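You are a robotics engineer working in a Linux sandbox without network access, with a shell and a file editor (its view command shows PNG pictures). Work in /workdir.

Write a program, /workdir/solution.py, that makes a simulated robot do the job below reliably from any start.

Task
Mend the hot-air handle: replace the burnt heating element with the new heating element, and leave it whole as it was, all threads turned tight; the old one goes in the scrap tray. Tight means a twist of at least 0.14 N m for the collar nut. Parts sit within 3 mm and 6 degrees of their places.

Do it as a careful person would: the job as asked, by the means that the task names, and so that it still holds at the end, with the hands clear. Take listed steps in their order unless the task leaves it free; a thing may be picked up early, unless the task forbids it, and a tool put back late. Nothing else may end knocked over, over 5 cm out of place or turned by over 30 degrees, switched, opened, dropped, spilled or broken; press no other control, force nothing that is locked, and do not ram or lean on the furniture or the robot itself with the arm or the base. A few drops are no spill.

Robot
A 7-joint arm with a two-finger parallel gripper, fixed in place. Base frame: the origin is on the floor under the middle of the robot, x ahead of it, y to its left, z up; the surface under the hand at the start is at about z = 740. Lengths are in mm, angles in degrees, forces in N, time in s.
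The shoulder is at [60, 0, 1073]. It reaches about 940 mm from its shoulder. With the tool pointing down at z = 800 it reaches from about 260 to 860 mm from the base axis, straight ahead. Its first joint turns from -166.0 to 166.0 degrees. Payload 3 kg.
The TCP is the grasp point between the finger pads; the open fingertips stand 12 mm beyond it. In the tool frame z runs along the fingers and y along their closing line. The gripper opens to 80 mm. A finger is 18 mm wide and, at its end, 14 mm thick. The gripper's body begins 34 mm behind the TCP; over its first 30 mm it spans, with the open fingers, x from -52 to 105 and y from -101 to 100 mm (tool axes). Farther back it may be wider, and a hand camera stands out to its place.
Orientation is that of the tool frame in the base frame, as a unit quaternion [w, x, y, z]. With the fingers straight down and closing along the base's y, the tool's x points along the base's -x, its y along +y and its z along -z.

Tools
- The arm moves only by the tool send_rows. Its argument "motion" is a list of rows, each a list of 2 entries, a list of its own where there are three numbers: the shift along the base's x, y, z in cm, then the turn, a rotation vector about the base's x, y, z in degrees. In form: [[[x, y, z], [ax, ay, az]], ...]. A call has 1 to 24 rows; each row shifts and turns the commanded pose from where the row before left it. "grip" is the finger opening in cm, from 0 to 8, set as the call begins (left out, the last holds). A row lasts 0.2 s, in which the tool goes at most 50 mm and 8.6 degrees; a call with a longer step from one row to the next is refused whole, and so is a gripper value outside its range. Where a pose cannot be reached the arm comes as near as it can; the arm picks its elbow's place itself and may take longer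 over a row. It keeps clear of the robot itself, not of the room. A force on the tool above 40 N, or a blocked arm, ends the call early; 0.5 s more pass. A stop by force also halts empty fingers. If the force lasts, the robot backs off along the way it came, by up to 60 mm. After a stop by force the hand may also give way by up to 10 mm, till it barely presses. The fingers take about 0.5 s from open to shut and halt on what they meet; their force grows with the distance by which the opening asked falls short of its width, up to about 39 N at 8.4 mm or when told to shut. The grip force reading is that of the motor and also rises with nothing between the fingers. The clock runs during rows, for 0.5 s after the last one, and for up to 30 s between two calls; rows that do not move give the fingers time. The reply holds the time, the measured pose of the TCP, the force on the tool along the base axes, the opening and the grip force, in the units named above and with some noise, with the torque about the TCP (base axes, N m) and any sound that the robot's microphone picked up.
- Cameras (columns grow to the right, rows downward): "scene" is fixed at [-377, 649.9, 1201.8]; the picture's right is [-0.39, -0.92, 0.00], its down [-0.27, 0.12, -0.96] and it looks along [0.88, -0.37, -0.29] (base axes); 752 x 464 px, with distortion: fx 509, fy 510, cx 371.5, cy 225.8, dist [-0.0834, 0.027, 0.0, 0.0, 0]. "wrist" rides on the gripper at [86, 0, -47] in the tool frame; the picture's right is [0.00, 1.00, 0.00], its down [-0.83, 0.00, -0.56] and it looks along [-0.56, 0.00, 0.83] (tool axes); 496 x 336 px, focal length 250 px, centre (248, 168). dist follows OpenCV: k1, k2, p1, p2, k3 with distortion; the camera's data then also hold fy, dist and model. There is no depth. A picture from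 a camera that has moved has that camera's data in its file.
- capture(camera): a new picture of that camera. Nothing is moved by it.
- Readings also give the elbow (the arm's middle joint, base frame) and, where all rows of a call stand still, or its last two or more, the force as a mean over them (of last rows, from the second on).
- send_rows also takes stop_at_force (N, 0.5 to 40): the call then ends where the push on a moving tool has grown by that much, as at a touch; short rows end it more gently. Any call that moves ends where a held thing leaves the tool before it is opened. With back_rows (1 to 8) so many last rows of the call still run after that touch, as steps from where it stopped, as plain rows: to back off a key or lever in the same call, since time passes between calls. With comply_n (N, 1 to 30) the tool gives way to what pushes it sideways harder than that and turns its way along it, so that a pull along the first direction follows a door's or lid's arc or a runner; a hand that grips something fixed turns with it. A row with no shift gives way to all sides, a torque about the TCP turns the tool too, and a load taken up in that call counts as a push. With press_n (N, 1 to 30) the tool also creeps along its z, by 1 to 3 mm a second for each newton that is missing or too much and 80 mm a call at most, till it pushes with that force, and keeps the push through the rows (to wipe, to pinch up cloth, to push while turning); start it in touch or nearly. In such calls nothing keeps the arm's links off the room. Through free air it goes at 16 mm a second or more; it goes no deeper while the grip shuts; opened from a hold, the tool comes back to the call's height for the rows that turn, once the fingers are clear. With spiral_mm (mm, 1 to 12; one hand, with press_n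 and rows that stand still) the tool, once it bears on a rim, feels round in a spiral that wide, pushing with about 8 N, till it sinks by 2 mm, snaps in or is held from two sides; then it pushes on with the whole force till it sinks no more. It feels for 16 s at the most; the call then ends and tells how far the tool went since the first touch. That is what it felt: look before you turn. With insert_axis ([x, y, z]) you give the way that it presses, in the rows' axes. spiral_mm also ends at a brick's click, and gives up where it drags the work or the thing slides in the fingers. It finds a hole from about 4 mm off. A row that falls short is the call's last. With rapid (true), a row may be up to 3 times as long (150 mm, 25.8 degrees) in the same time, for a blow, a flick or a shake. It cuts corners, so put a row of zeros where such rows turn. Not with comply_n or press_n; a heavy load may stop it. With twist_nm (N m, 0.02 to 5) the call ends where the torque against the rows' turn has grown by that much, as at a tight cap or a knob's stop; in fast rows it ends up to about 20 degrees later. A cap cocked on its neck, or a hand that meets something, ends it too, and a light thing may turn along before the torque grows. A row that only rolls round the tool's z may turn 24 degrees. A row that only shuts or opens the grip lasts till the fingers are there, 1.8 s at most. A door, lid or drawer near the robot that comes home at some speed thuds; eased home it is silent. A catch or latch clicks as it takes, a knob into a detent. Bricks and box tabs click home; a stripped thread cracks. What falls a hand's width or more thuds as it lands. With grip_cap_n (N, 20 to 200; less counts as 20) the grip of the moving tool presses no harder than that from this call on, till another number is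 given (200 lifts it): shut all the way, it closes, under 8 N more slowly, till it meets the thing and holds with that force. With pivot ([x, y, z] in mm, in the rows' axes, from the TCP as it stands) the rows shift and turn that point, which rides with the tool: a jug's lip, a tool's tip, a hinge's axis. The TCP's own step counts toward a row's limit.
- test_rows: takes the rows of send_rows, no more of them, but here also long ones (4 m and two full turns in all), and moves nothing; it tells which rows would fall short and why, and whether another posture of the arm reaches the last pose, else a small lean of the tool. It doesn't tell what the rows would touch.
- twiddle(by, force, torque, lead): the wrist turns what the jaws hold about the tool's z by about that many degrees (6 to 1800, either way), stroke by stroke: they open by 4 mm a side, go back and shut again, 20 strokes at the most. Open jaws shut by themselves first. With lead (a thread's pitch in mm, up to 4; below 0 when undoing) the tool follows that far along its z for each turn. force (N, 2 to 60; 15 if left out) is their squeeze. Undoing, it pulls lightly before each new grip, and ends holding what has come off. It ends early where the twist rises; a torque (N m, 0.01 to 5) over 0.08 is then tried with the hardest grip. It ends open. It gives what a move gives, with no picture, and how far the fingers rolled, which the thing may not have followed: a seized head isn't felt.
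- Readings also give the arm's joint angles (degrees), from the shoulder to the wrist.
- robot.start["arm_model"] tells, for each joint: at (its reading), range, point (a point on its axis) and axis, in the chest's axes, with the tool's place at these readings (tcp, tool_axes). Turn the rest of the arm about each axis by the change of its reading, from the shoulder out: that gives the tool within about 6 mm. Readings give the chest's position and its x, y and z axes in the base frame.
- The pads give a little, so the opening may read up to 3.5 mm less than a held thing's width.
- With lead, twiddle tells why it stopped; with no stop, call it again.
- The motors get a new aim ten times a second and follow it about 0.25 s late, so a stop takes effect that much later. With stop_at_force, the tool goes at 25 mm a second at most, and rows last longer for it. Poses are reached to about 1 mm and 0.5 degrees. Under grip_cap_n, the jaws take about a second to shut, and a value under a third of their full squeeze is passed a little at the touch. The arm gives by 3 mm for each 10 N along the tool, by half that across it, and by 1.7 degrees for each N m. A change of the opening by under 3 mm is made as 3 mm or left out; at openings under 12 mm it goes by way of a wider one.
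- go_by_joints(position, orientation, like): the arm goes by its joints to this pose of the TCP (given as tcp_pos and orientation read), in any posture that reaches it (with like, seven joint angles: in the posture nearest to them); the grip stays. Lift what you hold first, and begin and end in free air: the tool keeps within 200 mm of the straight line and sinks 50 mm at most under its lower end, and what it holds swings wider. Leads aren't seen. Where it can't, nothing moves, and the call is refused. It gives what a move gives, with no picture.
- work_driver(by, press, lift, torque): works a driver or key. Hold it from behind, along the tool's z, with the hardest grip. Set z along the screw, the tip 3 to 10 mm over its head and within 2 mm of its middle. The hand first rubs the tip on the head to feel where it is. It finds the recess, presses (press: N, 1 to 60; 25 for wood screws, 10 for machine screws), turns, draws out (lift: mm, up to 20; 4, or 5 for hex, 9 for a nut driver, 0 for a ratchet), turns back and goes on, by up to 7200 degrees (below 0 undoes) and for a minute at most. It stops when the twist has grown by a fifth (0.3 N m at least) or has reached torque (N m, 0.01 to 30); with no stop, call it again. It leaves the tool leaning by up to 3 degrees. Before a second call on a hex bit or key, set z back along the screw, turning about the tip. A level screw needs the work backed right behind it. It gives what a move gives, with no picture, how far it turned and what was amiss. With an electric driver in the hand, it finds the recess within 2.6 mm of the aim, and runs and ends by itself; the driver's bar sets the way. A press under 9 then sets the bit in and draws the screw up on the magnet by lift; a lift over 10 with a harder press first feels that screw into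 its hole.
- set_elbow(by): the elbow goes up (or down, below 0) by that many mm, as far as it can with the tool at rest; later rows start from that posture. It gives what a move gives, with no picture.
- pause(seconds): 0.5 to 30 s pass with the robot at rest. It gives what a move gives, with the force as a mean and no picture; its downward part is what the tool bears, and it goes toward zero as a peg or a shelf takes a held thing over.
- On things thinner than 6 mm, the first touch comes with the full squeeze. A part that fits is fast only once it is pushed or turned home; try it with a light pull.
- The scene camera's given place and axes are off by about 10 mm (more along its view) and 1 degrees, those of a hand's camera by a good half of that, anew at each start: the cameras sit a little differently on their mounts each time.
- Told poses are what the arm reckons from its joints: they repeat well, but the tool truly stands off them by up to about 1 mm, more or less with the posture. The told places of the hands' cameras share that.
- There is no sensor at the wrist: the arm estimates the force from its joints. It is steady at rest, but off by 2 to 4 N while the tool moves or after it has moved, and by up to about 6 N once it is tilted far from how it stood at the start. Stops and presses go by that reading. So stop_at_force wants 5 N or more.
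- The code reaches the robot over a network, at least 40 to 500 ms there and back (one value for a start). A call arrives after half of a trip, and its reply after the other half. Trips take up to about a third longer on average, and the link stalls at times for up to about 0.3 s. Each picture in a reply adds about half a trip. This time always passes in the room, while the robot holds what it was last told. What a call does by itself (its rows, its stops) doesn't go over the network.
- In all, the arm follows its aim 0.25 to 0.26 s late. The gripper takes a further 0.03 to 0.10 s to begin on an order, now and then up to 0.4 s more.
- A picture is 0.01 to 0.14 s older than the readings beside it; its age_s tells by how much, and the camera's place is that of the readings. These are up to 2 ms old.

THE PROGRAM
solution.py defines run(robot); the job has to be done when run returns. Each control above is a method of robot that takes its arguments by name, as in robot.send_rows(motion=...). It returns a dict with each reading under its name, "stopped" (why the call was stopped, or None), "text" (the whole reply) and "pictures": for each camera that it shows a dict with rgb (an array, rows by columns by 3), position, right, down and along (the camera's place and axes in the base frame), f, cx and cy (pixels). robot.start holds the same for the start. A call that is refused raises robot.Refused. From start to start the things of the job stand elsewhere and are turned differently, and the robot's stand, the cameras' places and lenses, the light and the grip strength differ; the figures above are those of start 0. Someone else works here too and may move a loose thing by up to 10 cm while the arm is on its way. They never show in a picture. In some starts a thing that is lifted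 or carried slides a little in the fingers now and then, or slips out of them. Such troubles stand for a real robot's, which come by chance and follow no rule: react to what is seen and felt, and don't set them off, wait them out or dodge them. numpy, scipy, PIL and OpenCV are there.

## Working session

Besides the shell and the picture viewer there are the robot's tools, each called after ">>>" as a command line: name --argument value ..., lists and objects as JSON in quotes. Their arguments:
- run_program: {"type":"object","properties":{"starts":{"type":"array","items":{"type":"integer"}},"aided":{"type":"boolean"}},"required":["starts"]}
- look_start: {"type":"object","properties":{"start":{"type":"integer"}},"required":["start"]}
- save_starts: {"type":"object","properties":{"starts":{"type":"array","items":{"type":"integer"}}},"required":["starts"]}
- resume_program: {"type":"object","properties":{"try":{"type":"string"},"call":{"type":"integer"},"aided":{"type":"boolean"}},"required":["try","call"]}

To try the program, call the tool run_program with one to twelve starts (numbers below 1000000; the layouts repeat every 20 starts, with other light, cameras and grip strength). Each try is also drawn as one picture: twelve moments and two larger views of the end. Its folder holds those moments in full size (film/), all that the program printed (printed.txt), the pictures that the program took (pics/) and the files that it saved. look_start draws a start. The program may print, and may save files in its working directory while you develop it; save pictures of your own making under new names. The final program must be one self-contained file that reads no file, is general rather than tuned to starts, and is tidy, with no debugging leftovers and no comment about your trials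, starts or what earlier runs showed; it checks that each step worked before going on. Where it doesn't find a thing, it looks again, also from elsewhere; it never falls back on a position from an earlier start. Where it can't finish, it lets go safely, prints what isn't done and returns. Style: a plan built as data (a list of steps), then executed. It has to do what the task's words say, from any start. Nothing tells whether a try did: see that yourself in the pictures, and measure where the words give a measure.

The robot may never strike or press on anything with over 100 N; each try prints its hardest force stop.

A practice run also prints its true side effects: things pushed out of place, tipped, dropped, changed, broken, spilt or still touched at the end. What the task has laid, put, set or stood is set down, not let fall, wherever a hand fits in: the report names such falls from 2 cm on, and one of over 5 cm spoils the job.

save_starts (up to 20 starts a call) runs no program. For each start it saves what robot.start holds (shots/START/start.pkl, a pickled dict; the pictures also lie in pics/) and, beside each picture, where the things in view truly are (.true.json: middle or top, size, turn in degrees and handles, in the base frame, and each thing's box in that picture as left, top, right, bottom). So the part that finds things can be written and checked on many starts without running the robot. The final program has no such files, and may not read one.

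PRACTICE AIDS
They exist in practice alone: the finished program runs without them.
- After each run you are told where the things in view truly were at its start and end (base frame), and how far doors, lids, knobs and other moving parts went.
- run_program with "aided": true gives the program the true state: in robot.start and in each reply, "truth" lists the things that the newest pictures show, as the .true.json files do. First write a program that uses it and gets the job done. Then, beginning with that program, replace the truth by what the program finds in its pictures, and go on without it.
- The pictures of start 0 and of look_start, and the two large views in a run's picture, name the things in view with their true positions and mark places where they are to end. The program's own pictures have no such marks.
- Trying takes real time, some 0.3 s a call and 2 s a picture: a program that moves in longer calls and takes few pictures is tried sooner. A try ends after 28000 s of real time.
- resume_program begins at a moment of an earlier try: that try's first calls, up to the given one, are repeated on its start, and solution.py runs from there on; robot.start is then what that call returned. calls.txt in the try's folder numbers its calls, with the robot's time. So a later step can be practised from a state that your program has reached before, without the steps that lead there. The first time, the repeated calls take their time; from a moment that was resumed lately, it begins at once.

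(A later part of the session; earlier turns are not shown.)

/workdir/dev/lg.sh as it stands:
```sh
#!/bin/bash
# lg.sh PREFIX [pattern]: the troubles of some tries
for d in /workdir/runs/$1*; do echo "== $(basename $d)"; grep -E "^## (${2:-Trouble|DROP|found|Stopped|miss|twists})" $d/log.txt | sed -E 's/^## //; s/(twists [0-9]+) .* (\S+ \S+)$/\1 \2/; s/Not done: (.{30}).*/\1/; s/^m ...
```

>>> run_program --starts '[10,11,12,13,14,15,16,17,18,19]' --aided true

```text
start 10: the program ran to its end; ended at 551 s after 320 calls; force stops 0; side effects: none; picture: runs/029_start10/film.png
truly, at the start (base frame, mm): steel barrel middle [221.0, 532.0, 896.0], turned -45.0 degrees; new heating element middle [132.0, 673.0, 750.0], turned -75.0 degrees; collar nut middle [221.0, 532.0, 856.0], turned -45.0 degrees; scrap top [333.0, 503.0, 744.0], turned -51.0 degrees; end fence middle [394.0, 174.0, 750.0], turned 135.0 degrees; washer middle [330.0, 198.0, 752.0], turned -45.0 degrees; clamp bar middle [450.0, 76.0, 745.0], turned 45.0 degrees; clamp bar middle [493.0, 118.0, 745.0], turned 45.0 degrees; new screen middle [343.0, 301.0, 752.0], turned -45.0 degrees; washer middle [270.0, 257.0, 752.0], turned -45.0 degrees; parts mat middle [380.0, 337.0, 745.0], turned -45.0 degrees; open smartphone middle [406.0, 363.0, 754.0], turned -45.0 degrees; washer middle [240.0, 287.0, 752.0], turned -45.0 degrees; end fence middle [549.0, 19.0, 750.0], turned -45.0 degrees
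truly, at the end (base frame, mm): mica sleeve middle [221.0, 532.0, 885.0], turned 45.0 degrees; steel barrel middle [192.0, 432.0, 778.0], turned -45.0 degrees; new heating element middle [221.0, 532.0, 882.0], turned -46.0 degrees; collar nut middle [192.0, 432.0, 749.0], turned -26.0 degrees; burnt heating element middle [334.0, 505.0, 752.0], turned -52.0 degrees; scrap top [333.0, 503.0, 744.0], turned -51.0 degrees; scrap tray middle [333.0, 503.0, 754.0], turned -51.0 degrees; parts mat middle [183.0, 668.0, 752.0], turned -33.0 degrees; leaflet middle [446.0, 692.0, 873.0], turned -47.0 degrees; washer middle [240.0, 287.0, 752.0], turned -45.0 degrees; open smartphone middle [406.0, 363.0, 754.0], turned -45.0 degrees; new screen middle [343.0, 301.0, 752.0], turned -45.0 degrees; parts mat middle [380.0, 337.0, 745.0], turned -45.0 degrees; red silicone pad middle [469.0, 426.0, 753.0], turned -45.0 degrees; washer middle [270.0, 257.0, 752.0], turned -45.0 degrees
Trouble: there is no room for the hand.
Trouble: there is no room for the hand.
Trouble: there is no room for the hand.
Trouble: there is no room for the hand.
Trouble: there is no room for the hand.
Trouble: there is no room for the hand.
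Trouble: there is no room for the hand.
Trouble: there is no room for the hand.
Stopped. Not done: put the barrel back; make sure that the element has stayed home; screw the collar nut tight; take the hand clear.

start 11: the program ran to its end; ended at 527 s after 319 calls; force stops 0; side effects: none; picture: runs/029_start11/film.png
truly, at the start (base frame, mm): steel barrel middle [256.0, 567.0, 896.0], turned -45.0 degrees; new heating element middle [336.0, 658.0, 747.0], turned -52.0 degrees; collar nut middle [256.0, 567.0, 856.0], turned -45.0 degrees; scrap top [386.0, 564.0, 744.0], turned -44.0 degrees; parts mat middle [137.0, 600.0, 752.0], turned -15.0 degrees; washer middle [276.0, 323.0, 752.0], turned -45.0 degrees
truly, at the end (base frame, mm): mica sleeve middle [256.0, 567.0, 885.0], turned 45.0 degrees; steel barrel middle [213.0, 425.0, 778.0], turned -45.0 degrees; new heating element middle [256.0, 567.0, 882.0], turned -45.0 degrees; collar nut middle [213.0, 425.0, 749.0], turned -25.0 degrees; burnt heating element middle [381.0, 562.0, 752.0], turned -44.0 degrees; scrap top [386.0, 564.0, 744.0], turned -44.0 degrees; scrap tray middle [386.0, 564.0, 754.0], turned -44.0 degrees; parts mat middle [137.0, 600.0, 752.0], turned -15.0 degrees; leaflet middle [490.0, 739.0, 873.0], turned -42.0 degrees; washer middle [276.0, 323.0, 752.0], turned -45.0 degrees; open smartphone middle [441.0, 399.0, 754.0], turned -45.0 degrees; new screen middle [378.0, 336.0, 752.0], turned -45.0 degrees; parts mat middle [415.0, 373.0, 745.0], turned -45.0 degrees; red silicone pad middle [504.0, 462.0, 753.0], turned -45.0 degrees; washer middle [305.0, 293.0, 752.0], turned -45.0 degrees; washer middle [335.0, 263.0, 752.0], turned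 -45.0 degrees
Trouble: there is no room for the hand.
Trouble: there is no room for the hand.
Trouble: there is no room for the hand.
Trouble: there is no room for the hand.
Trouble: there is no room for the hand.
Trouble: there is no room for the hand.
Trouble: there is no room for the hand.
Trouble: there is no room for the hand.
Stopped. Not done: put the barrel back; make sure that the element has stayed home; screw the collar nut tight; take the hand clear.

start 12: the program ran to its end; ended at 723 s after 407 calls; force stops 0; side effects: none; picture: runs/029_start12/film.png
truly, at the start (base frame, mm): steel barrel middle [326.0, 497.0, 896.0], turned -45.0 degrees; new heating element middle [247.0, 447.0, 747.0], turned -143.0 degrees; collar nut middle [326.0, 497.0, 856.0], turned -45.0 degrees; scrap top [440.0, 466.0, 744.0], turned -39.0 degrees
truly, at the end (base frame, mm): steel barrel middle [326.0, 497.0, 896.0], turned -45.0 degrees; collar nut middle [326.0, 497.0, 856.0], turned -27.0 degrees; burnt heating element middle [436.0, 467.0, 752.0], turned -41.0 degrees; scrap top [440.0, 466.0, 744.0], turned -39.0 degrees; scrap tray middle [440.0, 466.0, 754.0], turned -39.0 degrees; open smartphone middle [512.0, 328.0, 754.0], turned -45.0 degrees; parts mat middle [309.0, 625.0, 752.0], turned -36.0 degrees; leaflet middle [565.0, 677.0, 873.0], turned -42.0 degrees; red silicone pad middle [575.0, 391.0, 753.0], turned -45.0 degrees; parts mat middle [486.0, 302.0, 745.0], turned -45.0 degrees; new screen middle [449.0, 265.0, 752.0], turned -45.0 degrees; washer middle [346.0, 252.0, 752.0], turned -45.0 degrees; washer middle [376.0, 222.0, 752.0], turned -45.0 degrees
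The handle is mended.

start 13: the program ran to its end; ended at 832 s after 524 calls; force stops 0; side effects: none; picture: runs/029_start13/film.png
truly, at the start (base frame, mm): steel barrel middle [362.0, 602.0, 896.0], turned -45.0 degrees; new heating element middle [444.0, 763.0, 747.0], turned -167.0 degrees; collar nut middle [362.0, 602.0, 856.0], turned -45.0 degrees; scrap top [475.0, 603.0, 744.0], turned -18.0 degrees
truly, at the end (base frame, mm): steel barrel middle [362.0, 603.0, 896.0], turned -45.0 degrees; collar nut middle [362.0, 602.0, 856.0], turned 5.0 degrees; burnt heating element middle [465.0, 594.0, 752.0], turned -168.0 degrees; scrap top [475.0, 603.0, 744.0], turned -18.0 degrees; scrap tray middle [475.0, 603.0, 754.0], turned -18.0 degrees; parts mat middle [312.0, 700.0, 752.0], turned -38.0 degrees; open smartphone middle [547.0, 434.0, 754.0], turned -45.0 degrees; new screen middle [484.0, 371.0, 752.0], turned -45.0 degrees; washer middle [382.0, 358.0, 752.0], turned -45.0 degrees; parts mat middle [521.0, 408.0, 745.0], turned -45.0 degrees; red silicone pad middle [610.0, 497.0, 753.0], turned -45.0 degrees; leaflet middle [609.0, 795.0, 873.0], turned -44.0 degrees
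Trouble: there is no room to grip the new element.
Trouble: there is no room to grip the new element.
The handle is mended.

start 14: the program ran to its end; ended at 932 s after 467 calls; force stops 0; side effects: none; picture: runs/029_start14/film.png
truly, at the start (base frame, mm): steel barrel middle [326.0, 567.0, 896.0], turned -45.0 degrees; new heating element middle [249.0, 538.0, 747.0], turned -98.0 degrees; collar nut middle [326.0, 567.0, 856.0], turned -45.0 degrees; scrap top [444.0, 530.0, 744.0], turned -45.0 degrees; washer middle [435.0, 234.0, 752.0], turned -45.0 degrees; end fence middle [500.0, 210.0, 750.0], turned 135.0 degrees; washer middle [406.0, 263.0, 752.0], turned -45.0 degrees; clamp bar middle [556.0, 111.0, 745.0], turned 45.0 degrees
truly, at the end (base frame, mm): steel barrel middle [327.0, 567.0, 896.0], turned 45.0 degrees; collar nut middle [326.0, 567.0, 856.0], turned 67.0 degrees; burnt heating element middle [437.0, 528.0, 752.0], turned -75.0 degrees; scrap top [444.0, 530.0, 744.0], turned -45.0 degrees; scrap tray middle [444.0, 530.0, 754.0], turned -45.0 degrees; parts mat middle [349.0, 676.0, 752.0], turned -33.0 degrees; leaflet middle [561.0, 744.0, 873.0], turned -48.0 degrees; open smartphone middle [512.0, 399.0, 754.0], turned -45.0 degrees; red silicone pad middle [575.0, 462.0, 753.0], turned -45.0 degrees; parts mat middle [486.0, 373.0, 745.0], turned -45.0 degrees; new screen middle [449.0, 336.0, 752.0], turned -45.0 degrees; washer middle [346.0, 323.0, 752.0], turned -45.0 degrees; washer middle [376.0, 293.0, 752.0], turned -45.0 degrees; washer middle [406.0, 263.0, 752.0], turned -45.0 degrees; washer middle [435.0, 234.0, 752.0], turned -45.0 degrees
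Trouble: the sleeve has slipped out of the fingers.
The handle is mended.

start 15: the program ran to its end; ended at 735 s after 414 calls; force stops 0; side effects: none; picture: runs/029_start15/film.png
truly, at the start (base frame, mm): steel barrel middle [170.0, -482.0, 896.0], turned 180.0 degrees; new heating element middle [166.0, -595.0, 747.0], turned -52.0 degrees; collar nut middle [170.0, -482.0, 856.0], turned 180.0 degrees; scrap top [75.0, -553.0, 744.0], turned 176.0 degrees
truly, at the end (base frame, mm): steel barrel middle [170.0, -482.0, 896.0], turned -90.0 degrees; collar nut middle [170.0, -482.0, 856.0], turned -77.0 degrees; burnt heating element middle [77.0, -553.0, 752.0], turned 176.0 degrees; scrap top [75.0, -553.0, 744.0], turned 176.0 degrees; scrap tray middle [75.0, -553.0, 754.0], turned 176.0 degrees; leaflet middle [125.0, -756.0, 873.0], turned 180.0 degrees; open smartphone middle [-80.0, -494.0, 754.0], turned 180.0 degrees; parts mat middle [291.0, -549.0, 752.0], turned 174.0 degrees; parts mat middle [-80.0, -457.0, 745.0], turned 180.0 degrees; new screen middle [-80.0, -405.0, 752.0], turned 180.0 degrees; red silicone pad middle [-80.0, -583.0, 753.0], turned 180.0 degrees; washer middle [-17.0, -323.0, 752.0], turned 180.0 degrees; washer middle [-59.0, -323.0, 752.0], turned 180.0 degrees; washer middle [-101.0, -323.0, 752.0], turned 180.0 degrees; washer middle [-143.0, -323.0, 752.0], turned 180.0 degrees
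The handle is mended.

start 16: the program ran to its end; ended at 776 s after 415 calls; force stops 0; side effects: none; picture: runs/029_start16/film.png
truly, at the start (base frame, mm): steel barrel middle [532.0, 170.0, 896.0], turned -90.0 degrees; new heating element middle [598.0, 247.0, 747.0], turned 94.0 degrees; collar nut middle [532.0, 170.0, 856.0], turned -90.0 degrees; scrap top [607.0, 64.0, 744.0], turned -91.0 degrees; end fence middle [402.0, -205.0, 750.0], turned 90.0 degrees; clamp bar middle [432.0, -315.0, 745.0], turned 0.0 degrees; washer middle [373.0, -143.0, 752.0], turned -90.0 degrees; clamp bar middle [372.0, -315.0, 745.0], turned 0.0 degrees; new screen middle [455.0, -80.0, 752.0], turned -90.0 degrees; washer middle [373.0, -101.0, 752.0], turned -90.0 degrees; open smartphone middle [544.0, -80.0, 754.0], turned -90.0 degrees; parts mat middle [507.0, -80.0, 745.0], turned -90.0 degrees; end fence middle [402.0, -425.0, 750.0], turned -90.0 degrees; washer middle [373.0, -59.0, 752.0], turned -90.0 degrees
truly, at the end (base frame, mm): steel barrel middle [532.0, 170.0, 896.0], turned -92.0 degrees; collar nut middle [532.0, 170.0, 856.0], turned -63.0 degrees; burnt heating element middle [580.0, 68.0, 752.0], turned -120.0 degrees; scrap top [607.0, 64.0, 744.0], turned -91.0 degrees; scrap tray middle [607.0, 64.0, 754.0], turned -91.0 degrees; leaflet middle [784.0, 140.0, 873.0], turned -90.0 degrees; open smartphone middle [544.0, -80.0, 754.0], turned -90.0 degrees; red silicone pad middle [633.0, -80.0, 753.0], turned -90.0 degrees; parts mat middle [605.0, 298.0, 752.0], turned -93.0 degrees; parts mat middle [507.0, -80.0, 745.0], turned -90.0 degrees; new screen middle [455.0, -80.0, 752.0], turned -90.0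 degrees; washer middle [373.0, -17.0, 752.0], turned -90.0 degrees; washer middle [373.0, -59.0, 752.0], turned -90.0 degrees; washer middle [373.0, -101.0, 752.0], turned -90.0 degrees; washer middle [373.0, -143.0, 752.0], turned -90.0 degrees
The handle is mended.

start 17: the program ran to its end; ended at 809 s after 510 calls; force stops 0; side effects: none; picture: runs/029_start17/film.png
truly, at the start (base frame, mm): steel barrel middle [362.0, 602.0, 896.0], turned -45.0 degrees; new heating element middle [421.0, 663.0, 747.0], turned -33.0 degrees; collar nut middle [362.0, 602.0, 856.0], turned -45.0 degrees; scrap top [499.0, 589.0, 744.0], turned -45.0 degrees; washer middle [441.0, 298.0, 752.0], turned -45.0 degrees; washer middle [412.0, 328.0, 752.0], turned -45.0 degrees; washer middle [471.0, 269.0, 752.0], turned -45.0 degrees
truly, at the end (base frame, mm): steel barrel middle [362.0, 602.0, 896.0], turned -45.0 degrees; collar nut middle [362.0, 602.0, 856.0], turned 4.0 degrees; burnt heating element middle [518.0, 607.0, 752.0], turned 105.0 degrees; scrap top [499.0, 590.0, 744.0], turned -45.0 degrees; scrap tray middle [499.0, 590.0, 754.0], turned -45.0 degrees; leaflet middle [588.0, 777.0, 873.0], turned -47.0 degrees; open smartphone middle [547.0, 434.0, 754.0], turned -45.0 degrees; parts mat middle [379.0, 750.0, 752.0], turned -71.0 degrees; new screen middle [484.0, 371.0, 752.0], turned -45.0 degrees; washer middle [382.0, 358.0, 752.0], turned -45.0 degrees; parts mat middle [521.0, 408.0, 745.0], turned -45.0 degrees; red silicone pad middle [610.0, 497.0, 753.0], turned -45.0 degrees; washer middle [412.0, 328.0, 752.0], turned -45.0 degrees; washer middle [441.0, 298.0, 752.0], turned -45.0 degrees; washer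 middle [471.0, 269.0, 752.0], turned -45.0 degrees
The handle is mended.

start 18: the program ran to its end; ended at 883 s after 420 calls; force stops 0; side effects: none; picture: runs/029_start18/film.png
truly, at the start (base frame, mm): steel barrel middle [362.0, 532.0, 896.0], turned -45.0 degrees; new heating element middle [296.0, 425.0, 747.0], turned -156.0 degrees; collar nut middle [362.0, 532.0, 856.0], turned -45.0 degrees; scrap top [500.0, 554.0, 744.0], turned -11.0 degrees
truly, at the end (base frame, mm): steel barrel middle [361.0, 532.0, 896.0], turned -161.0 degrees; collar nut middle [362.0, 532.0, 856.0], turned -144.0 degrees; burnt heating element middle [495.0, 564.0, 752.0], turned -161.0 degrees; scrap top [500.0, 554.0, 744.0], turned -11.0 degrees; scrap tray middle [500.0, 554.0, 754.0], turned -11.0 degrees; open smartphone middle [547.0, 364.0, 754.0], turned -45.0 degrees; parts mat middle [386.0, 690.0, 752.0], turned -54.0 degrees; leaflet middle [608.0, 718.0, 873.0], turned -46.0 degrees; parts mat middle [521.0, 337.0, 745.0], turned -45.0 degrees; red silicone pad middle [610.0, 427.0, 753.0], turned -45.0 degrees; new screen middle [484.0, 301.0, 752.0], turned -45.0 degrees; washer middle [382.0, 287.0, 752.0], turned -45.0 degrees
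The handle is mended.

start 19: the program ran to its end; ended at 850 s after 477 calls; force stops 0; side effects: none; picture: runs/029_start19/film.png
truly, at the start (base frame, mm): steel barrel middle [362.0, 532.0, 896.0], turned -45.0 degrees; new heating element middle [329.0, 741.0, 747.0], turned 162.0 degrees; collar nut middle [362.0, 532.0, 856.0], turned -45.0 degrees; scrap top [487.0, 514.0, 744.0], turned -40.0 degrees
truly, at the end (base frame, mm): steel barrel middle [362.0, 532.0, 896.0], turned -45.0 degrees; collar nut middle [362.0, 532.0, 856.0], turned -26.0 degrees; burnt heating element middle [471.0, 500.0, 752.0], turned -69.0 degrees; scrap top [487.0, 514.0, 744.0], turned -40.0 degrees; scrap tray middle [487.0, 514.0, 754.0], turned -40.0 degrees; leaflet middle [587.0, 694.0, 873.0], turned -45.0 degrees; parts mat middle [365.0, 652.0, 752.0], turned -16.0 degrees; open smartphone middle [547.0, 364.0, 754.0], turned -45.0 degrees; parts mat middle [521.0, 337.0, 745.0], turned -45.0 degrees; red silicone pad middle [610.0, 427.0, 753.0], turned -45.0 degrees; new screen middle [484.0, 301.0, 752.0], turned -45.0 degrees; washer middle [382.0, 287.0, 752.0], turned -45.0 degrees; washer middle [411.0, 258.0, 752.0], turned -45.0 degrees; washer middle [441.0, 228.0, 752.0], turned -45.0 degrees; washer middle [471.0, 198.0, 752.0], turned -45.0 degrees
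Trouble: the new element is not where it was seen.
Trouble: the new element is not where it was seen.
The handle is mended.
```

```bash
cd /workdir; bash dev/lg.sh 029 'Trouble|found|Stopped|miss|twists|in tray|seated'
```

```text
== 029_start10
in tray 624
seated [ 0.1  0.2 -0.3] [] -0.048847205448994256
8 Trouble: there is no room for the hand.
Stopped. put the barrel back; make sure
== 029_start11
in tray 646
seated [ 0.3 -0.1  0.5] [] -0.0010468430670861001
8 Trouble: there is no room for the hand.
Stopped. put the barrel back; make sure
== 029_start12
in tray 621
seated [-0.   0.1 -0.4] [] 0.2211229138709347
seated [0.1 0.2 0.1] [] -0.24303696530372737
twists 1100 0.01 0.24
== 029_start13
in tray 561
2 Trouble: there is no room to grip the new element.
seated [ 0.2  0.3 -0.7] [] -0.28788716106439166
seated [ 0.   0.2 -0.1] [] -0.2874278960916044
twists 1080 -0.09 0.33
== 029_start14
in tray 601
Trouble: the sleeve has slipped out of the fingers.
found sleeve [198.1 635.2 749.6] [82.9 -1.3  0. ] 0.78 [36 14  8]
seated [ 0.2 -0.3 -0.1] ['thud'] 0.23285800237898338
seated [ 0.  -0.1  0. ] ['thud'] -0.029144709316152356
twists 1100 0.03 0.45
== 029_start15
in tray 585
seated [-0.  -0.1  0.3] [] -0.11869863783798604
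miss
seated [-0.3  0.6  0.5] [] 0.20399012829574203
twists 1100 0.0 0.4
== 029_start16
in tray 652
seated [ 0.   0.5 -0.1] [] 0.2465721217568773
seated [ 0.1 -0.1  0.6] [] 0.011896703424314307
twists 1100 -0.03 0.31
== 029_start17
in tray 745
seated [ 0.1 -0.4 -0.2] [] -0.21208982777330834
miss
seated [ 0.7 -0.5  0.4] [] 0.12522512699305777
twists 1080 0.1 0.25
== 029_start18
in tray 656
seated [ 0.   0.4 -0.4] [] -0.6003794713102887
seated [-0.2  0.2  0.3] [] 0.24144459139008667
twists 1200 0.19 0.55
== 029_start19
in tray 668
Trouble: the new element is not where it was seen.
found new element [239.5 642.4 750.1] [69.4 -6.3  0. ] 0.07 [6 5 5]
Trouble: the new element is not where it was seen.
found new element [318.9 216.1 747.7] [11.8  0.6  0. ] 0.45 [41 35 28]
seated [-0.1  0.1 -0.6] [] -0.08783203155947517
seated [0.1 0.2 0.1] [] 0.3513744534096472
twists 1200 0.11 0.27
```

```bash
cd /workdir; ls; ls dev src 2>/dev/null; wc -l src/* dev/src/* 2>/dev/null; cat dev/build.sh
```

```text
__pycache__
dev
pics
runs
shots
solution.py
src
start0
dev:
build.sh
c1.py
c2.py
c3.py
cal.pkl
d1.py
data.py
dd.py
drop.py
e1.py
e2.py
e3.py
e4.py
e5.py
e6.py
e7.py
e8.py
e9.py
ed.py
f2.py
f3.py
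f4.py
fake.py
g1.py
g2.py
g3.py
g4.py
g5.py
g6.py
h1.py
h10.py
h11.py
h2.py
h3.py
h4.py
h5.py
h6.py
h7.py
h8.py
h9.py
harness.py
k.py
kin.py
lg.sh
lib.py
m0.png
m1.png
m1.py
m2.png
m2.py
m3.png
mont.py
mv.py
rep.py
rp.py
s10.png
s12.png
s15.png
s2.png
s5.png
s9.png
sh.py
sift.pkl
src_ctx4a
src_ctx5a
t1.py
t2.py
t3.py
t4.py
ut.py
v.png
vis.py
x1.py
x2.py
x3.py

src:
p1.py
p2.py
p3.py
p4.py
p5.py
  192 src/p1.py
  326 src/p2.py
  293 src/p3.py
  235 src/p4.py
  779 src/p5.py
 1825 total
#!/bin/bash
# build.sh [extra.py]: solution.py = sources + harness + extra
cd /workdir; cat src/p1.py src/p2.py src/p3.py src/p4.py src/p5.py dev/harness.py $1 > solution.py; python -m py_compile solution.py
```

```bash
cd /workdir; cat src/p1.py src/p2.py
```

```text
"""Replace the burnt heating element of a hot-air handle.

Lengths are in mm, angles in degrees, forces in N. A pose of the hand is
[x, y, z, yaw, tilt]: the wrist camera faces the heading `yaw`, and the fingers
lean from straight down toward that heading by `tilt`.
"""
import itertools
import warnings
from typing import NamedTuple

import cv2
import numpy as np
from scipy.ndimage import distance_transform_edt, map_coordinates
from scipy.optimize import least_squares, minimize
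from scipy.spatial.transform import Rotation

UP = np.array([0.0, 0.0, 1.0])
TABLE = 740.0
TRAVEL_HEIGHT = 1070.0

# The handle, as heights above the floor and radii.
PLATE_TOP, PLATE_HALF = TABLE + 6.8, 47.7
SHOULDER = TABLE + 118.0
SOCKET_TOP = TABLE + 121.0
NUT_TOP, NUT_LENGTH, NUT_RADIUS, NUT_PITCH = TABLE + 125.0, 19.0, 18.8, 1.5
NOZZLE_TOP, NOZZLE_RADIUS, BORE_RADIUS = TABLE + 194.0, 5.0, 3.85

# The heating element: a ceramic body with two pins at its foot.
BODY_LENGTH, BODY_RADIUS, TOP_RADIUS = 48.0, 7.5, 5.8
PIN_LENGTH, PIN_OFFSET, PIN_RADIUS, HOLE_RADIUS = 7.0, 4.0, 1.05, 1.3


class Part(NamedTuple):
    """A part that stands on the handle."""
    name: str
    seat: float  # the height of its foot there
    length: float
    radius: float  # the widest
    bore: float  # the radius of the hole in its top
    grip: float  # how far from the foot it is gripped upright
    width: float  # and how wide it is there
    shape: tuple  # convex pieces, each as rings (distance from the foot, radius)
    colours: tuple  # bounds on the logarithms of G, R/G and B/G, the handle's plate being 0


BARREL = Part("barrel", SHOULDER, 76, 19.5, BORE_RADIUS, 46, 22,
              (((0, 11.5), (50, 11), (61, 5.5)), ((61, NOZZLE_RADIUS), (76, NOZZLE_RADIUS))), ((-4, -0.15, -0.3), (0.2, 0.35, 0.3)))
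SLEEVE = Part("sleeve", SHOULDER, 54, 9.5, 8, 37, 18,
              (((0, 9), (54, 9)),), ((-4, 0.08, -0.9), (0.3, 0.4, -0.35)))
OLD_ELEMENT = Part("old element", SOCKET_TOP - PIN_LENGTH, 55, 8, 0, 41, 15,
                   (((3.5, 7.5), (51.5, 7.5)),), ((-4, 0, -0.5), (-0.6, 0.4, 0.05)))
NEW_ELEMENT = OLD_ELEMENT._replace(name="new element", colours=((-0.6, -0.1, -0.25), (1, 0.2, 0.15)))

TRAY_HALF, TRAY_TOP, TRAY_FLOOR = np.array([60.0, 42.5]), TABLE + 28.0, TABLE + 4.0
MAT_TOP, CARD_SLOPE, CARD_TOP = TABLE + 4.0, 60.0, TABLE + 270.0


class Trouble(Exception):
    """A step could not be done."""


# ---------------------------------------------------------------- geometry

def unit(vector):
    vector = np.asarray(vector, float)
    return vector / np.linalg.norm(vector, axis=-1, keepdims=True)


def rotation(vector):
    """The matrix of a rotation vector in degrees."""
    return cv2.Rodrigues(np.radians(np.asarray(vector, float)))[0]


def turn_between(start, goal):
    """The rotation vector in degrees that takes one frame to another."""
    return Rotation.from_matrix(goal @ start.T).as_rotvec(degrees=True)


def heading(yaw, rise=0.0):
    yaw, rise = np.radians(yaw), np.radians(rise)
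    return np.array([np.cos(yaw) * np.cos(rise), np.sin(yaw) * np.cos(rise), np.sin(rise)])


def bearing(vector):
    return np.degrees(np.arctan2(vector[1], vector[0]))


def wrap(angle, period=360.0):
    return (angle + period / 2) % period - period / 2


def at_height(point, z):
    return np.array([point[0], point[1], z], float)


def make_pose(point, yaw, tilt=0.0):
    return np.array([*point, yaw, tilt], float)


def moved(pose, shift=(0, 0, 0), yaw=0.0, tilt=0.0):
    return pose + make_pose(shift, yaw, tilt)


def tool_axes(pose):
    """The tool's x, y and z axes as columns."""
    y, z = heading(pose[3] + 90), heading(pose[3], pose[4] - 90)
    return np.column_stack([heading(pose[3] + 180, -pose[4]), y, z])


def steps_between(start, goal, step, turn_step):
    """Evenly spaced poses after `start`, up to and including `goal`."""
    way = goal - start
    count = max(np.linalg.norm(way[:3]) / step, np.linalg.norm(way[3:]) / turn_step, 1)
    return np.linspace(start, goal, int(np.ceil(count - 1e-6)) + 1)[1:]


def lattice(*ranges):
    return np.array(list(itertools.product(*ranges)), float)


def square_grid(centre, reach, step):
    line = np.arange(-reach, reach + step / 2, step)
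    return lattice(line, line, [0]) + centre


# Balls on the forearm: along it from the wrist, along the wrist's axis, radius.
FOREARM = np.array([(0, -8, 52), (0, 35, 58), (0, 80, 58), (-55, 95, 38), (-100, 88, 38), (-140, 78, 38),
                    (-180, 50, 52), (-220, 0, 62), (-280, 0, 65), (-340, 0, 80)], float)
MOST_SWIVEL = 42.0


class Kinematics:
    """The arm's joints, from the model given at the start."""

    def __init__(self, start):
        model = start["arm_model"]
        chest, origin = np.array(start["chest axes"]).T, np.array(start["chest position"])
        self.zero = np.array(model["at"])
        self.low, self.high = np.array(model["range"]).T
        self.low[3] = max(self.low[3], 28)  # the elbow is stretched out at about this angle
        self.points = np.array(model["point"]) @ chest.T + origin
        self.axes = unit(np.array(model["axis"]) @ chest.T)
        self.tcp = chest @ model["tcp"] + origin
        self.tool = Rotation.from_matrix(chest @ np.array(model["tool_axes"]).T).as_matrix()
        self.shoulder = self.points[1]

    def forward(self, joints):
        """The TCP, the tool's axes, and a point and the axis of every joint."""
        turn, shift, points, axes = np.eye(3), np.zeros(3), [], []
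        for point, axis, angle in zip(self.points, self.axes, joints - self.zero):
            points.append(turn @ point + shift)
            axes.append(turn @ axis)
            turn = turn @ rotation(axis * angle)
            shift = points[-1] - turn @ point
        return turn @ self.tcp + shift, turn @ self.tool, np.array(points), np.array(axes)

    def solve(self, pose, joints, rounds=8):
        """The joints nearest to the given ones that reach the pose, or None."""
        goal = tool_axes(pose)
        for _ in range(rounds):
            tcp, tool, points, axes = self.forward(joints)
            error = np.r_[(pose[:3] - tcp) / 300, cv2.Rodrigues(goal @ tool.T)[0].ravel()]
            if np.linalg.norm(error) < 0.003:
                return joints
            jacobian = np.vstack([np.cross(axes, tcp - points).T / 300, axes.T])
            change = np.degrees(jacobian.T @ np.linalg.solve(jacobian @ jacobian.T + 1e-4 * np.eye(6), error))
            joints = np.clip(joints + change * min(1, 15 / np.abs(change).max()), self.low, self.high)
        return None

    def upright_posture(self, pose):
        """Elbow-up joints for a pose with the fingers straight down, or None."""
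        facing = bearing(pose[:3] - self.shoulder)
        middle = (self.low[6] + self.high[6]) / 2
        roll = middle + wrap(facing - pose[3] - middle)
        return self.solve(pose, np.array([facing, 0, 0, 110, 0, 80, roll]), 40)

    def margin(self, joints):
        """How far the posture is from a joint's end, from a straight wrist, or from an elbow swung out."""
        points = self.forward(joints)[2]
        reach = unit(points[5] - self.shoulder)
        elbow, up = (unit(np.cross(reach, v)) for v in (points[3] - self.shoulder, UP))
        swivel = np.degrees(np.arccos(np.clip(elbow @ up, -1, 1)))
        return min(np.minimum(joints - self.low, self.high - joints).min(), abs(joints[5]) - 8, MOST_SWIVEL - swivel)

    def links(self, joints):
        """Balls [x, y, z, radius] that cover the forearm and the wrist."""
        tcp, tool, points, axes = self.forward(joints)
        forearm = points[5] + FOREARM[:, :1] * axes[4] + FOREARM[:, 1:2] * axes[5]
        housing = tcp - np.outer([165, 205, 240], tool[:, 2])
        return np.column_stack([np.vstack([forearm, housing]), np.r_[FOREARM[:, 2], 48, 48, 48]])


# ---------------------------------------------------------------- pictures

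FINGER_ROW = 228  # the wrist camera sees the fingers from this row on
LIGHTER, DARKER, BLUER, GOLDEN = (0.33,) * 3, (-0.33,) * 3, (0, 0, 1), (0.7, 0, -0.7)


class Outline(NamedTuple):
    """A piece of a thing's outline."""
    points: np.ndarray
    tangents: np.ndarray
    outward: np.ndarray
    gain: tuple  # the weights of R, G and B in which the inside exceeds the outside; None for any change


class View:
    """A picture with its camera; `mount` corrects the camera's told place."""

    def __init__(self, picture, mount=np.zeros(6)):
        self.rgb = picture["rgb"].astype(np.float32)
        self.told_place = np.array(picture["position"], float)
        self.told_axes = Rotation.from_matrix(np.column_stack([picture[k] for k in ("right", "down", "along")])).as_matrix()
        self.focal = np.array([picture["f"], picture.get("fy", picture["f"])])
        self.centre = np.array([picture["cx"], picture["cy"]]) - 0.5
        self.distortion = picture.get("dist", (0, 0))
        self.remount(mount)

    def remount(self, mount):
        self.place = self.told_place + self.told_axes @ mount[:3]
        self.axes = self.told_axes @ rotation(mount[3:])

    def pixels(self, points):
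        local = (points - self.place) @ self.axes
        flat = local[..., :2] / np.maximum(local[..., 2:], 1e-3)
        square = np.minimum((flat ** 2).sum(-1, keepdims=True), 4)
        return flat * (1 + self.distortion[0] * square + self.distortion[1] * square ** 2) * self.focal + self.centre

    def sample(self, pixels, image=None):
        """Colours at sub-pixel places; NaN outside the picture."""
        image = self.rgb if image is None else image
        count = pixels.size // 2
        sheet = np.resize(pixels.astype(np.float32), (-(-count // 1024), 1024, 2))
        found = cv2.remap(image, sheet, None, cv2.INTER_LINEAR, borderValue=(np.nan,) * 4)
        return found.reshape(-1, 3)[:count].reshape(pixels.shape[:-1] + (3,))

    def colours(self, points, image=None):
        return self.sample(self.pixels(points), image)

    def ground(self, height):
        """The point of a level plane that each pixel shows."""
        flat = (np.stack(np.indices(self.rgb.shape[:2])[::-1], -1) - self.centre) / self.focal
        rays = np.dstack([flat, np.ones(flat.shape[:2])]) @ self.axes.T
        return self.place + rays * (height - self.place[2]) / np.minimum(rays[..., 2:], -0.05)

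    def silhouette(self, pieces):
        """A mask of the convex hulls of several sets of points."""
        mask = np.zeros(self.rgb.shape[:2], np.uint8)
        for points in pieces:
            points = points[(points - self.place) @ self.axes[:, 2] > 10]
            if len(points):
                corners = np.int32(8 * self.pixels(points).clip(-2e3, 2e3))
                cv2.fillConvexPoly(mask, cv2.convexHull(corners), 1, shift=3)
        return mask

    def facing(self, centre, axis):
        """Two directions across an axis: toward the camera, and sideways."""
        toward = self.place - centre
        toward = unit(toward - axis * (toward @ axis))
        return toward, np.cross(axis, toward)

    def flanks(self, centre, axis, span, radius, gain, count=10):
        """Both sides of a cylinder's silhouette."""
        toward, side = self.facing(centre, axis)
        sine = min(radius / ((self.place - centre) @ toward), 0.9)
        outward = np.repeat([sign * side * np.sqrt(1 - sine ** 2) + sine * toward for sign in (1, -1)], count, 0)
        spine = np.tile(centre + np.outer(np.linspace(*span, count), axis), (2, 1))
        return Outline(spine + radius * outward, np.tile(axis, (2 * count, 1)), outward, gain)

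    def rim(self, centre, axis, radius, span, gain, outward=None, count=12):
        """An arc of a circle; its angle 0 is the point nearest to the camera."""
        toward, side = self.facing(centre, axis)
        angles = np.radians(np.linspace(*span, count))[:, None]
        radial = np.cos(angles) * toward + np.sin(angles) * side
        outward = radial if outward is None else np.tile(outward, (count, 1))
        return Outline(centre + radius * radial, np.cross(axis, radial), outward, gain)

    def edges(self, outline, reach):
        """The strongest edge across each outline point: pixel, normal and weight."""
        here = self.pixels(outline.points)
        along = unit(self.pixels(outline.points + 0.3 * outline.tangents) - here)
        normal = along[:, ::-1] * [1, -1]
        normal[((self.pixels(outline.points + 0.3 * outline.outward) - here) * normal).sum(1) < 0] *= -1
        offsets = np.arange(-reach - 1, reach + 1.01, 0.25)
        across = here[:, None] + offsets[:, None] * normal[:, None]
        profile = np.mean([self.sample(across + k * along[:, None]) for k in (-1, 0, 1)], 0)
        drop, offsets = profile[:, :-6] - profile[:, 6:], offsets[3:-3]
        strength = np.linalg.norm(drop, axis=2) / 1.7 if outline.gain is None else drop @ outline.gain
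        inside = np.isfinite(strength).all(1)
        strength = np.nan_to_num(strength)
        peak, best = strength.max(1), offsets[strength.argmax(1)]
        mass = np.maximum(strength - 0.6 * peak[:, None], 0) * (np.abs(offsets - best[:, None]) < 1.6)
        offset = mass @ offsets / np.maximum(mass.sum(1), 1e-6)
        weight = inside * (np.abs(best) < reach) * np.clip(peak / 15 - 0.3, 0, 1)
        return here + normal * offset[:, None], normal, weight


def fit_outlines(views, model, guess, spread, reaches=(6, 4, 2)):
    """Fit parameters so that model(view, parameters) lies on the views' edges.

    Returns the parameters and the share of the outline that found its edge.
    """
    guess = values = np.array(guess, float)
    for reach in reaches:
        seen = [[view.edges(outline, reach) for outline in model(view, values)] for view in views]

        def misses(trial):
            return np.concatenate([weight * ((view.pixels(outline.points) - pixel) * normal).sum(1)
                                   for view, edges in zip(views, seen)
                                   for outline, (pixel, normal, weight) in zip(model(view, trial), edges)])

        scale = reach / 6
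        values = guess + spread * least_squares(
            lambda change: np.r_[misses(guess + spread * change), scale * change],
            (values - guess) / spread, loss="cauchy", f_scale=scale, max_nfev=15).x
    weights = np.concatenate([weight for edges in seen for _, _, weight in edges])
    return values, np.mean(np.abs(misses(values)) < 0.8 * weights)


def spot_handle(view, places):
    """The place that looks most like a black grip on a pale plate, or None."""
    toward = unit((view.place - places) * [1, 1, 0])[:, None]
    side, image = np.cross(UP, toward), cv2.GaussianBlur(view.rgb, (0, 0), 0.8)

    def colours(local):
        return view.colours(places[:, None] + toward * local[:, :1] + side * local[:, 1:2] + UP * local[:, 2:], image) + 4

    def front_arc(radius, height, span):
        return np.array([radius * heading(angle) + UP * height for angle in range(-span, span + 1, 20)])

    grip = colours(lattice([12], [-9, 0, 9], range(44, 116, 10)))
    beside = colours(lattice([0], [-29, 29], range(55, 116, 15)))
    plate = colours(np.vstack([front_arc(37, 6, 100), front_arc(27, 18, 40)]))
    white = np.log(np.median(plate, 1))
    table = np.log(colours(front_arc(78, 0, 100))) - white[:, None]
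    dark = np.percentile(grip.max(2), 85, axis=1)
    evidence = np.nan_to_num([np.log(np.percentile(plate.min(2), 15, axis=1) / dark) / 0.7,
                              np.log(np.percentile(beside.max(2), 30, axis=1) / dark) / 0.4,
                              np.percentile(np.ptp(table, axis=2), 30, axis=1) / 0.4,
                              (0.6 - np.ptp(white, axis=1)) / 0.25], nan=-1)
    score = np.minimum(evidence, 1).min(0) + 0.1 * np.minimum(evidence, 2).mean(0)
    return places[score.argmax()] if score.max() > 0.85 else None


def calibrate(views, place):
    """Fit the camera's mount, the handle's place and its plate's yaw together."""
    ring = np.arange(0, 360, 5)
    corners = sum(np.nansum(view.colours(at_height(place, PLATE_TOP) + 57 * np.array([heading(a) for a in ring]))[:, 2]
                            * np.exp(4j * np.radians(ring))) for view in views)
    yaw = np.degrees(np.angle(corners)) / 4 + 45

    def model(view, values):
        view.remount(values[:6])
        axis = values[6:8]
        outlines = [view.rim(at_height(axis, NOZZLE_TOP), UP, BORE_RADIUS, (0, 330), DARKER),
                    view.flanks(at_height(axis, NUT_TOP), UP, (-16, -6), NUT_RADIUS, DARKER, 4)]
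        for side in (0, 90, 180, 270):
            if (view.told_place - place) @ heading(yaw + side) < PLATE_HALF + 8:
                outward, along = heading(values[8] + side), heading(values[8] + side + 90)
                points = at_height(axis, PLATE_TOP) + PLATE_HALF * outward + np.outer(np.linspace(-42, 42, 16), along)
                outlines.append(Outline(points, np.tile(along, (16, 1)), np.tile(outward, (16, 1)), BLUER))
        return outlines

    values, share = fit_outlines(views, model, [0] * 6 + [*place[:2], yaw],
                                 np.array([5, 5, 10, 0.6, 0.6, 0.6, 8, 8, 8]), (12, 8, 5, 3, 2))
    return values[:6], at_height(values[6:8], TABLE), values[8], share


def turned_piece(foot, yaw, rise, rings):
    """Points on rings (from the foot, radius) round an axis."""
    angles = np.radians(np.arange(0, 360, 22.5))[:, None]
    circle = np.cos(angles) * heading(yaw + 90) + np.sin(angles) * heading(yaw, rise + 90)
    return np.vstack([foot + along * heading(yaw, rise) + radius * circle for along, radius in rings])


def post_piece(place, radius, top):
    return turned_piece(at_height(place, TABLE), 0, 90, ((0, radius), (top - TABLE, radius)))


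def resting_part(part, floor, values):
    """The middle and the pieces of a part at [x, y, yaw of the foot, rise of the foot, place of the nut]."""
    x, y, yaw, rise, nut = values
    nut = np.clip(nut, 0, 50)
    shape = part.shape + (((nut, NUT_RADIUS), (nut + NUT_LENGTH, NUT_RADIUS)),) * (part is BARREL)
    pieces = [turned_piece(part.length / 2 * heading(yaw, rise), yaw + 180, -rise, rings) for rings in shape]
    middle = np.array([x, y, floor - np.vstack(pieces)[:, 2].min()])
    return middle, [middle + piece for piece in pieces]


def fit_silhouette(views, masks, part, floor, guesses, steps):
    """Lay a resting part over masks (1: part, 0: other, NaN: hidden); returns the overlap, its middle, and the values."""
    window = post_piece(guesses[0], 55, floor + part.length + 10) + UP * (floor - TABLE) * (np.arange(32) < 16)[:, None]
    shown = [np.uint8(np.isfinite(mask)) for mask in masks]
    marked = [np.uint8(mask > 0) & view.silhouette([window]) for view, mask in zip(views, masks)]
    free = np.flatnonzero(steps)

    def overlap(values):
        pieces = resting_part(part, floor, values)[1]
        covers = [view.silhouette(pieces) & seen for view, seen in zip(views, shown)]
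        both, either = (np.array([cv2.countNonZero(join(cover, mask)) for cover, mask in zip(covers, marked)])
                        for join in (np.bitwise_and, np.bitwise_or))
        weights = np.minimum(either / 400, 1)
        return weights @ (both / np.maximum(either, 1)) / max(weights.sum(), 1.5)

    guess, moves = np.array(max(guesses, key=overlap), float), np.diag(steps)[free]
    found = minimize(lambda x: -overlap(guess + x @ moves), np.zeros(len(free)), method="Nelder-Mead",
                     options={"initial_simplex": np.eye(len(free) + 1)[:, 1:], "xatol": 0.05, "fatol": 0.002, "maxfev": 250})
    values = guess + found.x @ moves
    return -found.fun, resting_part(part, floor, values)[0], values


def fit_bore(view, top, radius, least=0.5):
    """The middle of the dark hole in a standing part's top, if it is near there."""
    def model(view, xy):
        return [view.rim(at_height(xy, top[2]), UP, radius, (0, 340), DARKER, count=18)]

    fits = [fit_outlines([view], model, guess[:2], np.array([5.0, 5.0]), (6, 3, 2)) for guess in square_grid(top, 5, 5)]
    xy, share = max(fits, key=lambda fit: fit[1] - np.linalg.norm(fit[0] - top[:2]) / 100)
    print("bore", xy - top[:2], round(share, 2))  # dbg
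    return at_height(xy, top[2]) if share > least else None


def fit_socket(views, top, yaw=None):
    """The middle of the socket's top, the heading through its holes, and the share of the outline found.

    The values are x, y, the heading, how far blur swells the light top, and a height for each view.
    """
    def middle(view, values):
        return at_height(values, values[4 + views.index(view)])

    def holes(view, values, yaw):
        return np.array([middle(view, values) + side * PIN_OFFSET * heading(yaw) for side in (1, -1)])

    def rim(view, values):
        return [view.rim(middle(view, values), UP, BODY_RADIUS + values[3], (0, 345), LIGHTER, count=24)]

    def rim_and_holes(view, values):
        return rim(view, values) + [view.rim(hole, UP, HOLE_RADIUS - values[3], (0, 315), DARKER, count=8)
                                    for hole in holes(view, values, values[2])]

    ones = np.ones(len(views))
    values, _ = fit_outlines(views, rim, np.r_[top[:2], 0, 0, top[2] * ones], np.r_[3, 3, 1, 0.3, ones], (8, 4, 2))
    values[2] = yaw if yaw is not None else min(
        range(0, 180, 3), key=lambda yaw: sum(view.colours(holes(view, values, yaw)).sum() for view in views))
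    values, share = fit_outlines(views, rim_and_holes, values, np.r_[1, 1, 4, 0.2, ones], (2, 1.5))
    return at_height(values, values[4:].mean()), values[2], share


def body_outlines(view, centre, axis):
    """The silhouette of the new element's body; the axis points to the pins."""
    top = centre - axis * BODY_LENGTH / 2
    return [view.flanks(centre, axis, (-20, 22), BODY_RADIUS, BLUER, 14),
            view.rim(centre + axis * BODY_LENGTH / 2, axis, BODY_RADIUS, (-60, 60), BLUER, axis, 8),
            view.rim(top, axis, TOP_RADIUS, (120, 240) if (top - view.place) @ axis > 0 else (-60, 60), BLUER, -axis, 8)]


def foot_outlines(view, centre, axis):
    """The part of it that stands out of the fingers, against any background."""
    return [view.flanks(centre, axis, (18.5, 23), BODY_RADIUS, None, 5),
            view.rim(centre + axis * BODY_LENGTH / 2, axis, BODY_RADIUS, (-60, 60), None, axis, 8)]


def pin_outlines(view, centre, axis, across):
    return [view.flanks(centre + axis * BODY_LENGTH / 2 + side * PIN_OFFSET * across, axis, (2, 5), PIN_RADIUS, GOLDEN, 6)
            for side in (1, -1)]


def pin_evidence(view, centre, axis, across):
    """How much more golden than their sides the two pins' places are."""
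    side = view.facing(centre, axis)[1]
    local = lattice([-PIN_OFFSET, PIN_OFFSET], BODY_LENGTH / 2 + np.arange(3, 6.6, 0.5), [-2.2, 0, 2.2])
    gold = np.nan_to_num(view.colours(centre + local @ [across, axis, side]) @ GOLDEN).reshape(2, -1, 3)
    return np.sqrt(np.maximum(gold[..., 1] - np.maximum(gold[..., 0], gold[..., 2]), 0)).mean()


def lying_frame(values):
    """Middle, axis and pin-to-pin direction from [x, y, z, yaw, rise, roll]."""
    axis = heading(*values[3:5])
    return values[:3], axis, rotation(axis * values[5]) @ heading(values[3] + 90)


def fit_body(views, values, spread, reaches, body=body_outlines):
    """Fit all but the roll."""
    found, share = fit_outlines(views, lambda view, x: body(view, x[:3], heading(*x[3:])), values[:5],
                                np.array(spread, float), reaches)
    return np.r_[found, values[5]], share


def fit_element(views, values, spread, body=body_outlines):
    """Fit body and pins together, from near by."""
    def model(view, x):
        centre, axis, across = lying_frame(x)
        return body(view, centre, axis) + pin_outlines(view, centre, axis, across)
    return fit_outlines(views, model, values, np.array(spread, float), (2, 1.5, 1.5))


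def fit_lying_element(views, centre, yaw):
    """[x, y, z, yaw, rise, roll] of an element that lies roughly there, or None."""
    guesses = []
    for flip in (0, 180):
        values, share = fit_body(views, [*centre, yaw + flip, 0, 0], [6, 6, 1.5, 6, 1], (12, 7, 4, 2))
        singles = [fit_body([view], values, [1, 1, 0.01, 1, 0.01], (3, 2))[0] for view in views]
        for roll in range(-90, 90, 5):
            evidence = np.mean([pin_evidence(view, *lying_frame(np.r_[single[:5], roll])) for view, single in zip(views, singles)])
            guesses.append((evidence, share, [*values[:5], roll]))
    evidence, share, values = max(guesses)
    print("lying", np.array(values), round(evidence, 2), round(share, 2), round(max(g[0] for g in guesses if abs(wrap(g[2][3] - values[3])) > 90), 2))  # dbg
    return np.array(values) if share > 0.5 and evidence > 1 else None


def fit_held_element(views, values):
    """Fit where the element has shifted and rolled to between the fingers."""
    values, _ = fit_body(views, values, [2, 2, 0.01, 0.3, 0.01], (5, 3, 2), foot_outlines)
    values[5] = max(values[5] + np.arange(-16, 17, 2),
                    key=lambda roll: sum(pin_evidence(view, *lying_frame(np.r_[values[:5], roll])) for view in views))
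    return fit_element(views, values, [1, 1, 0.01, 0.3, 0.01, 8], foot_outlines)
```

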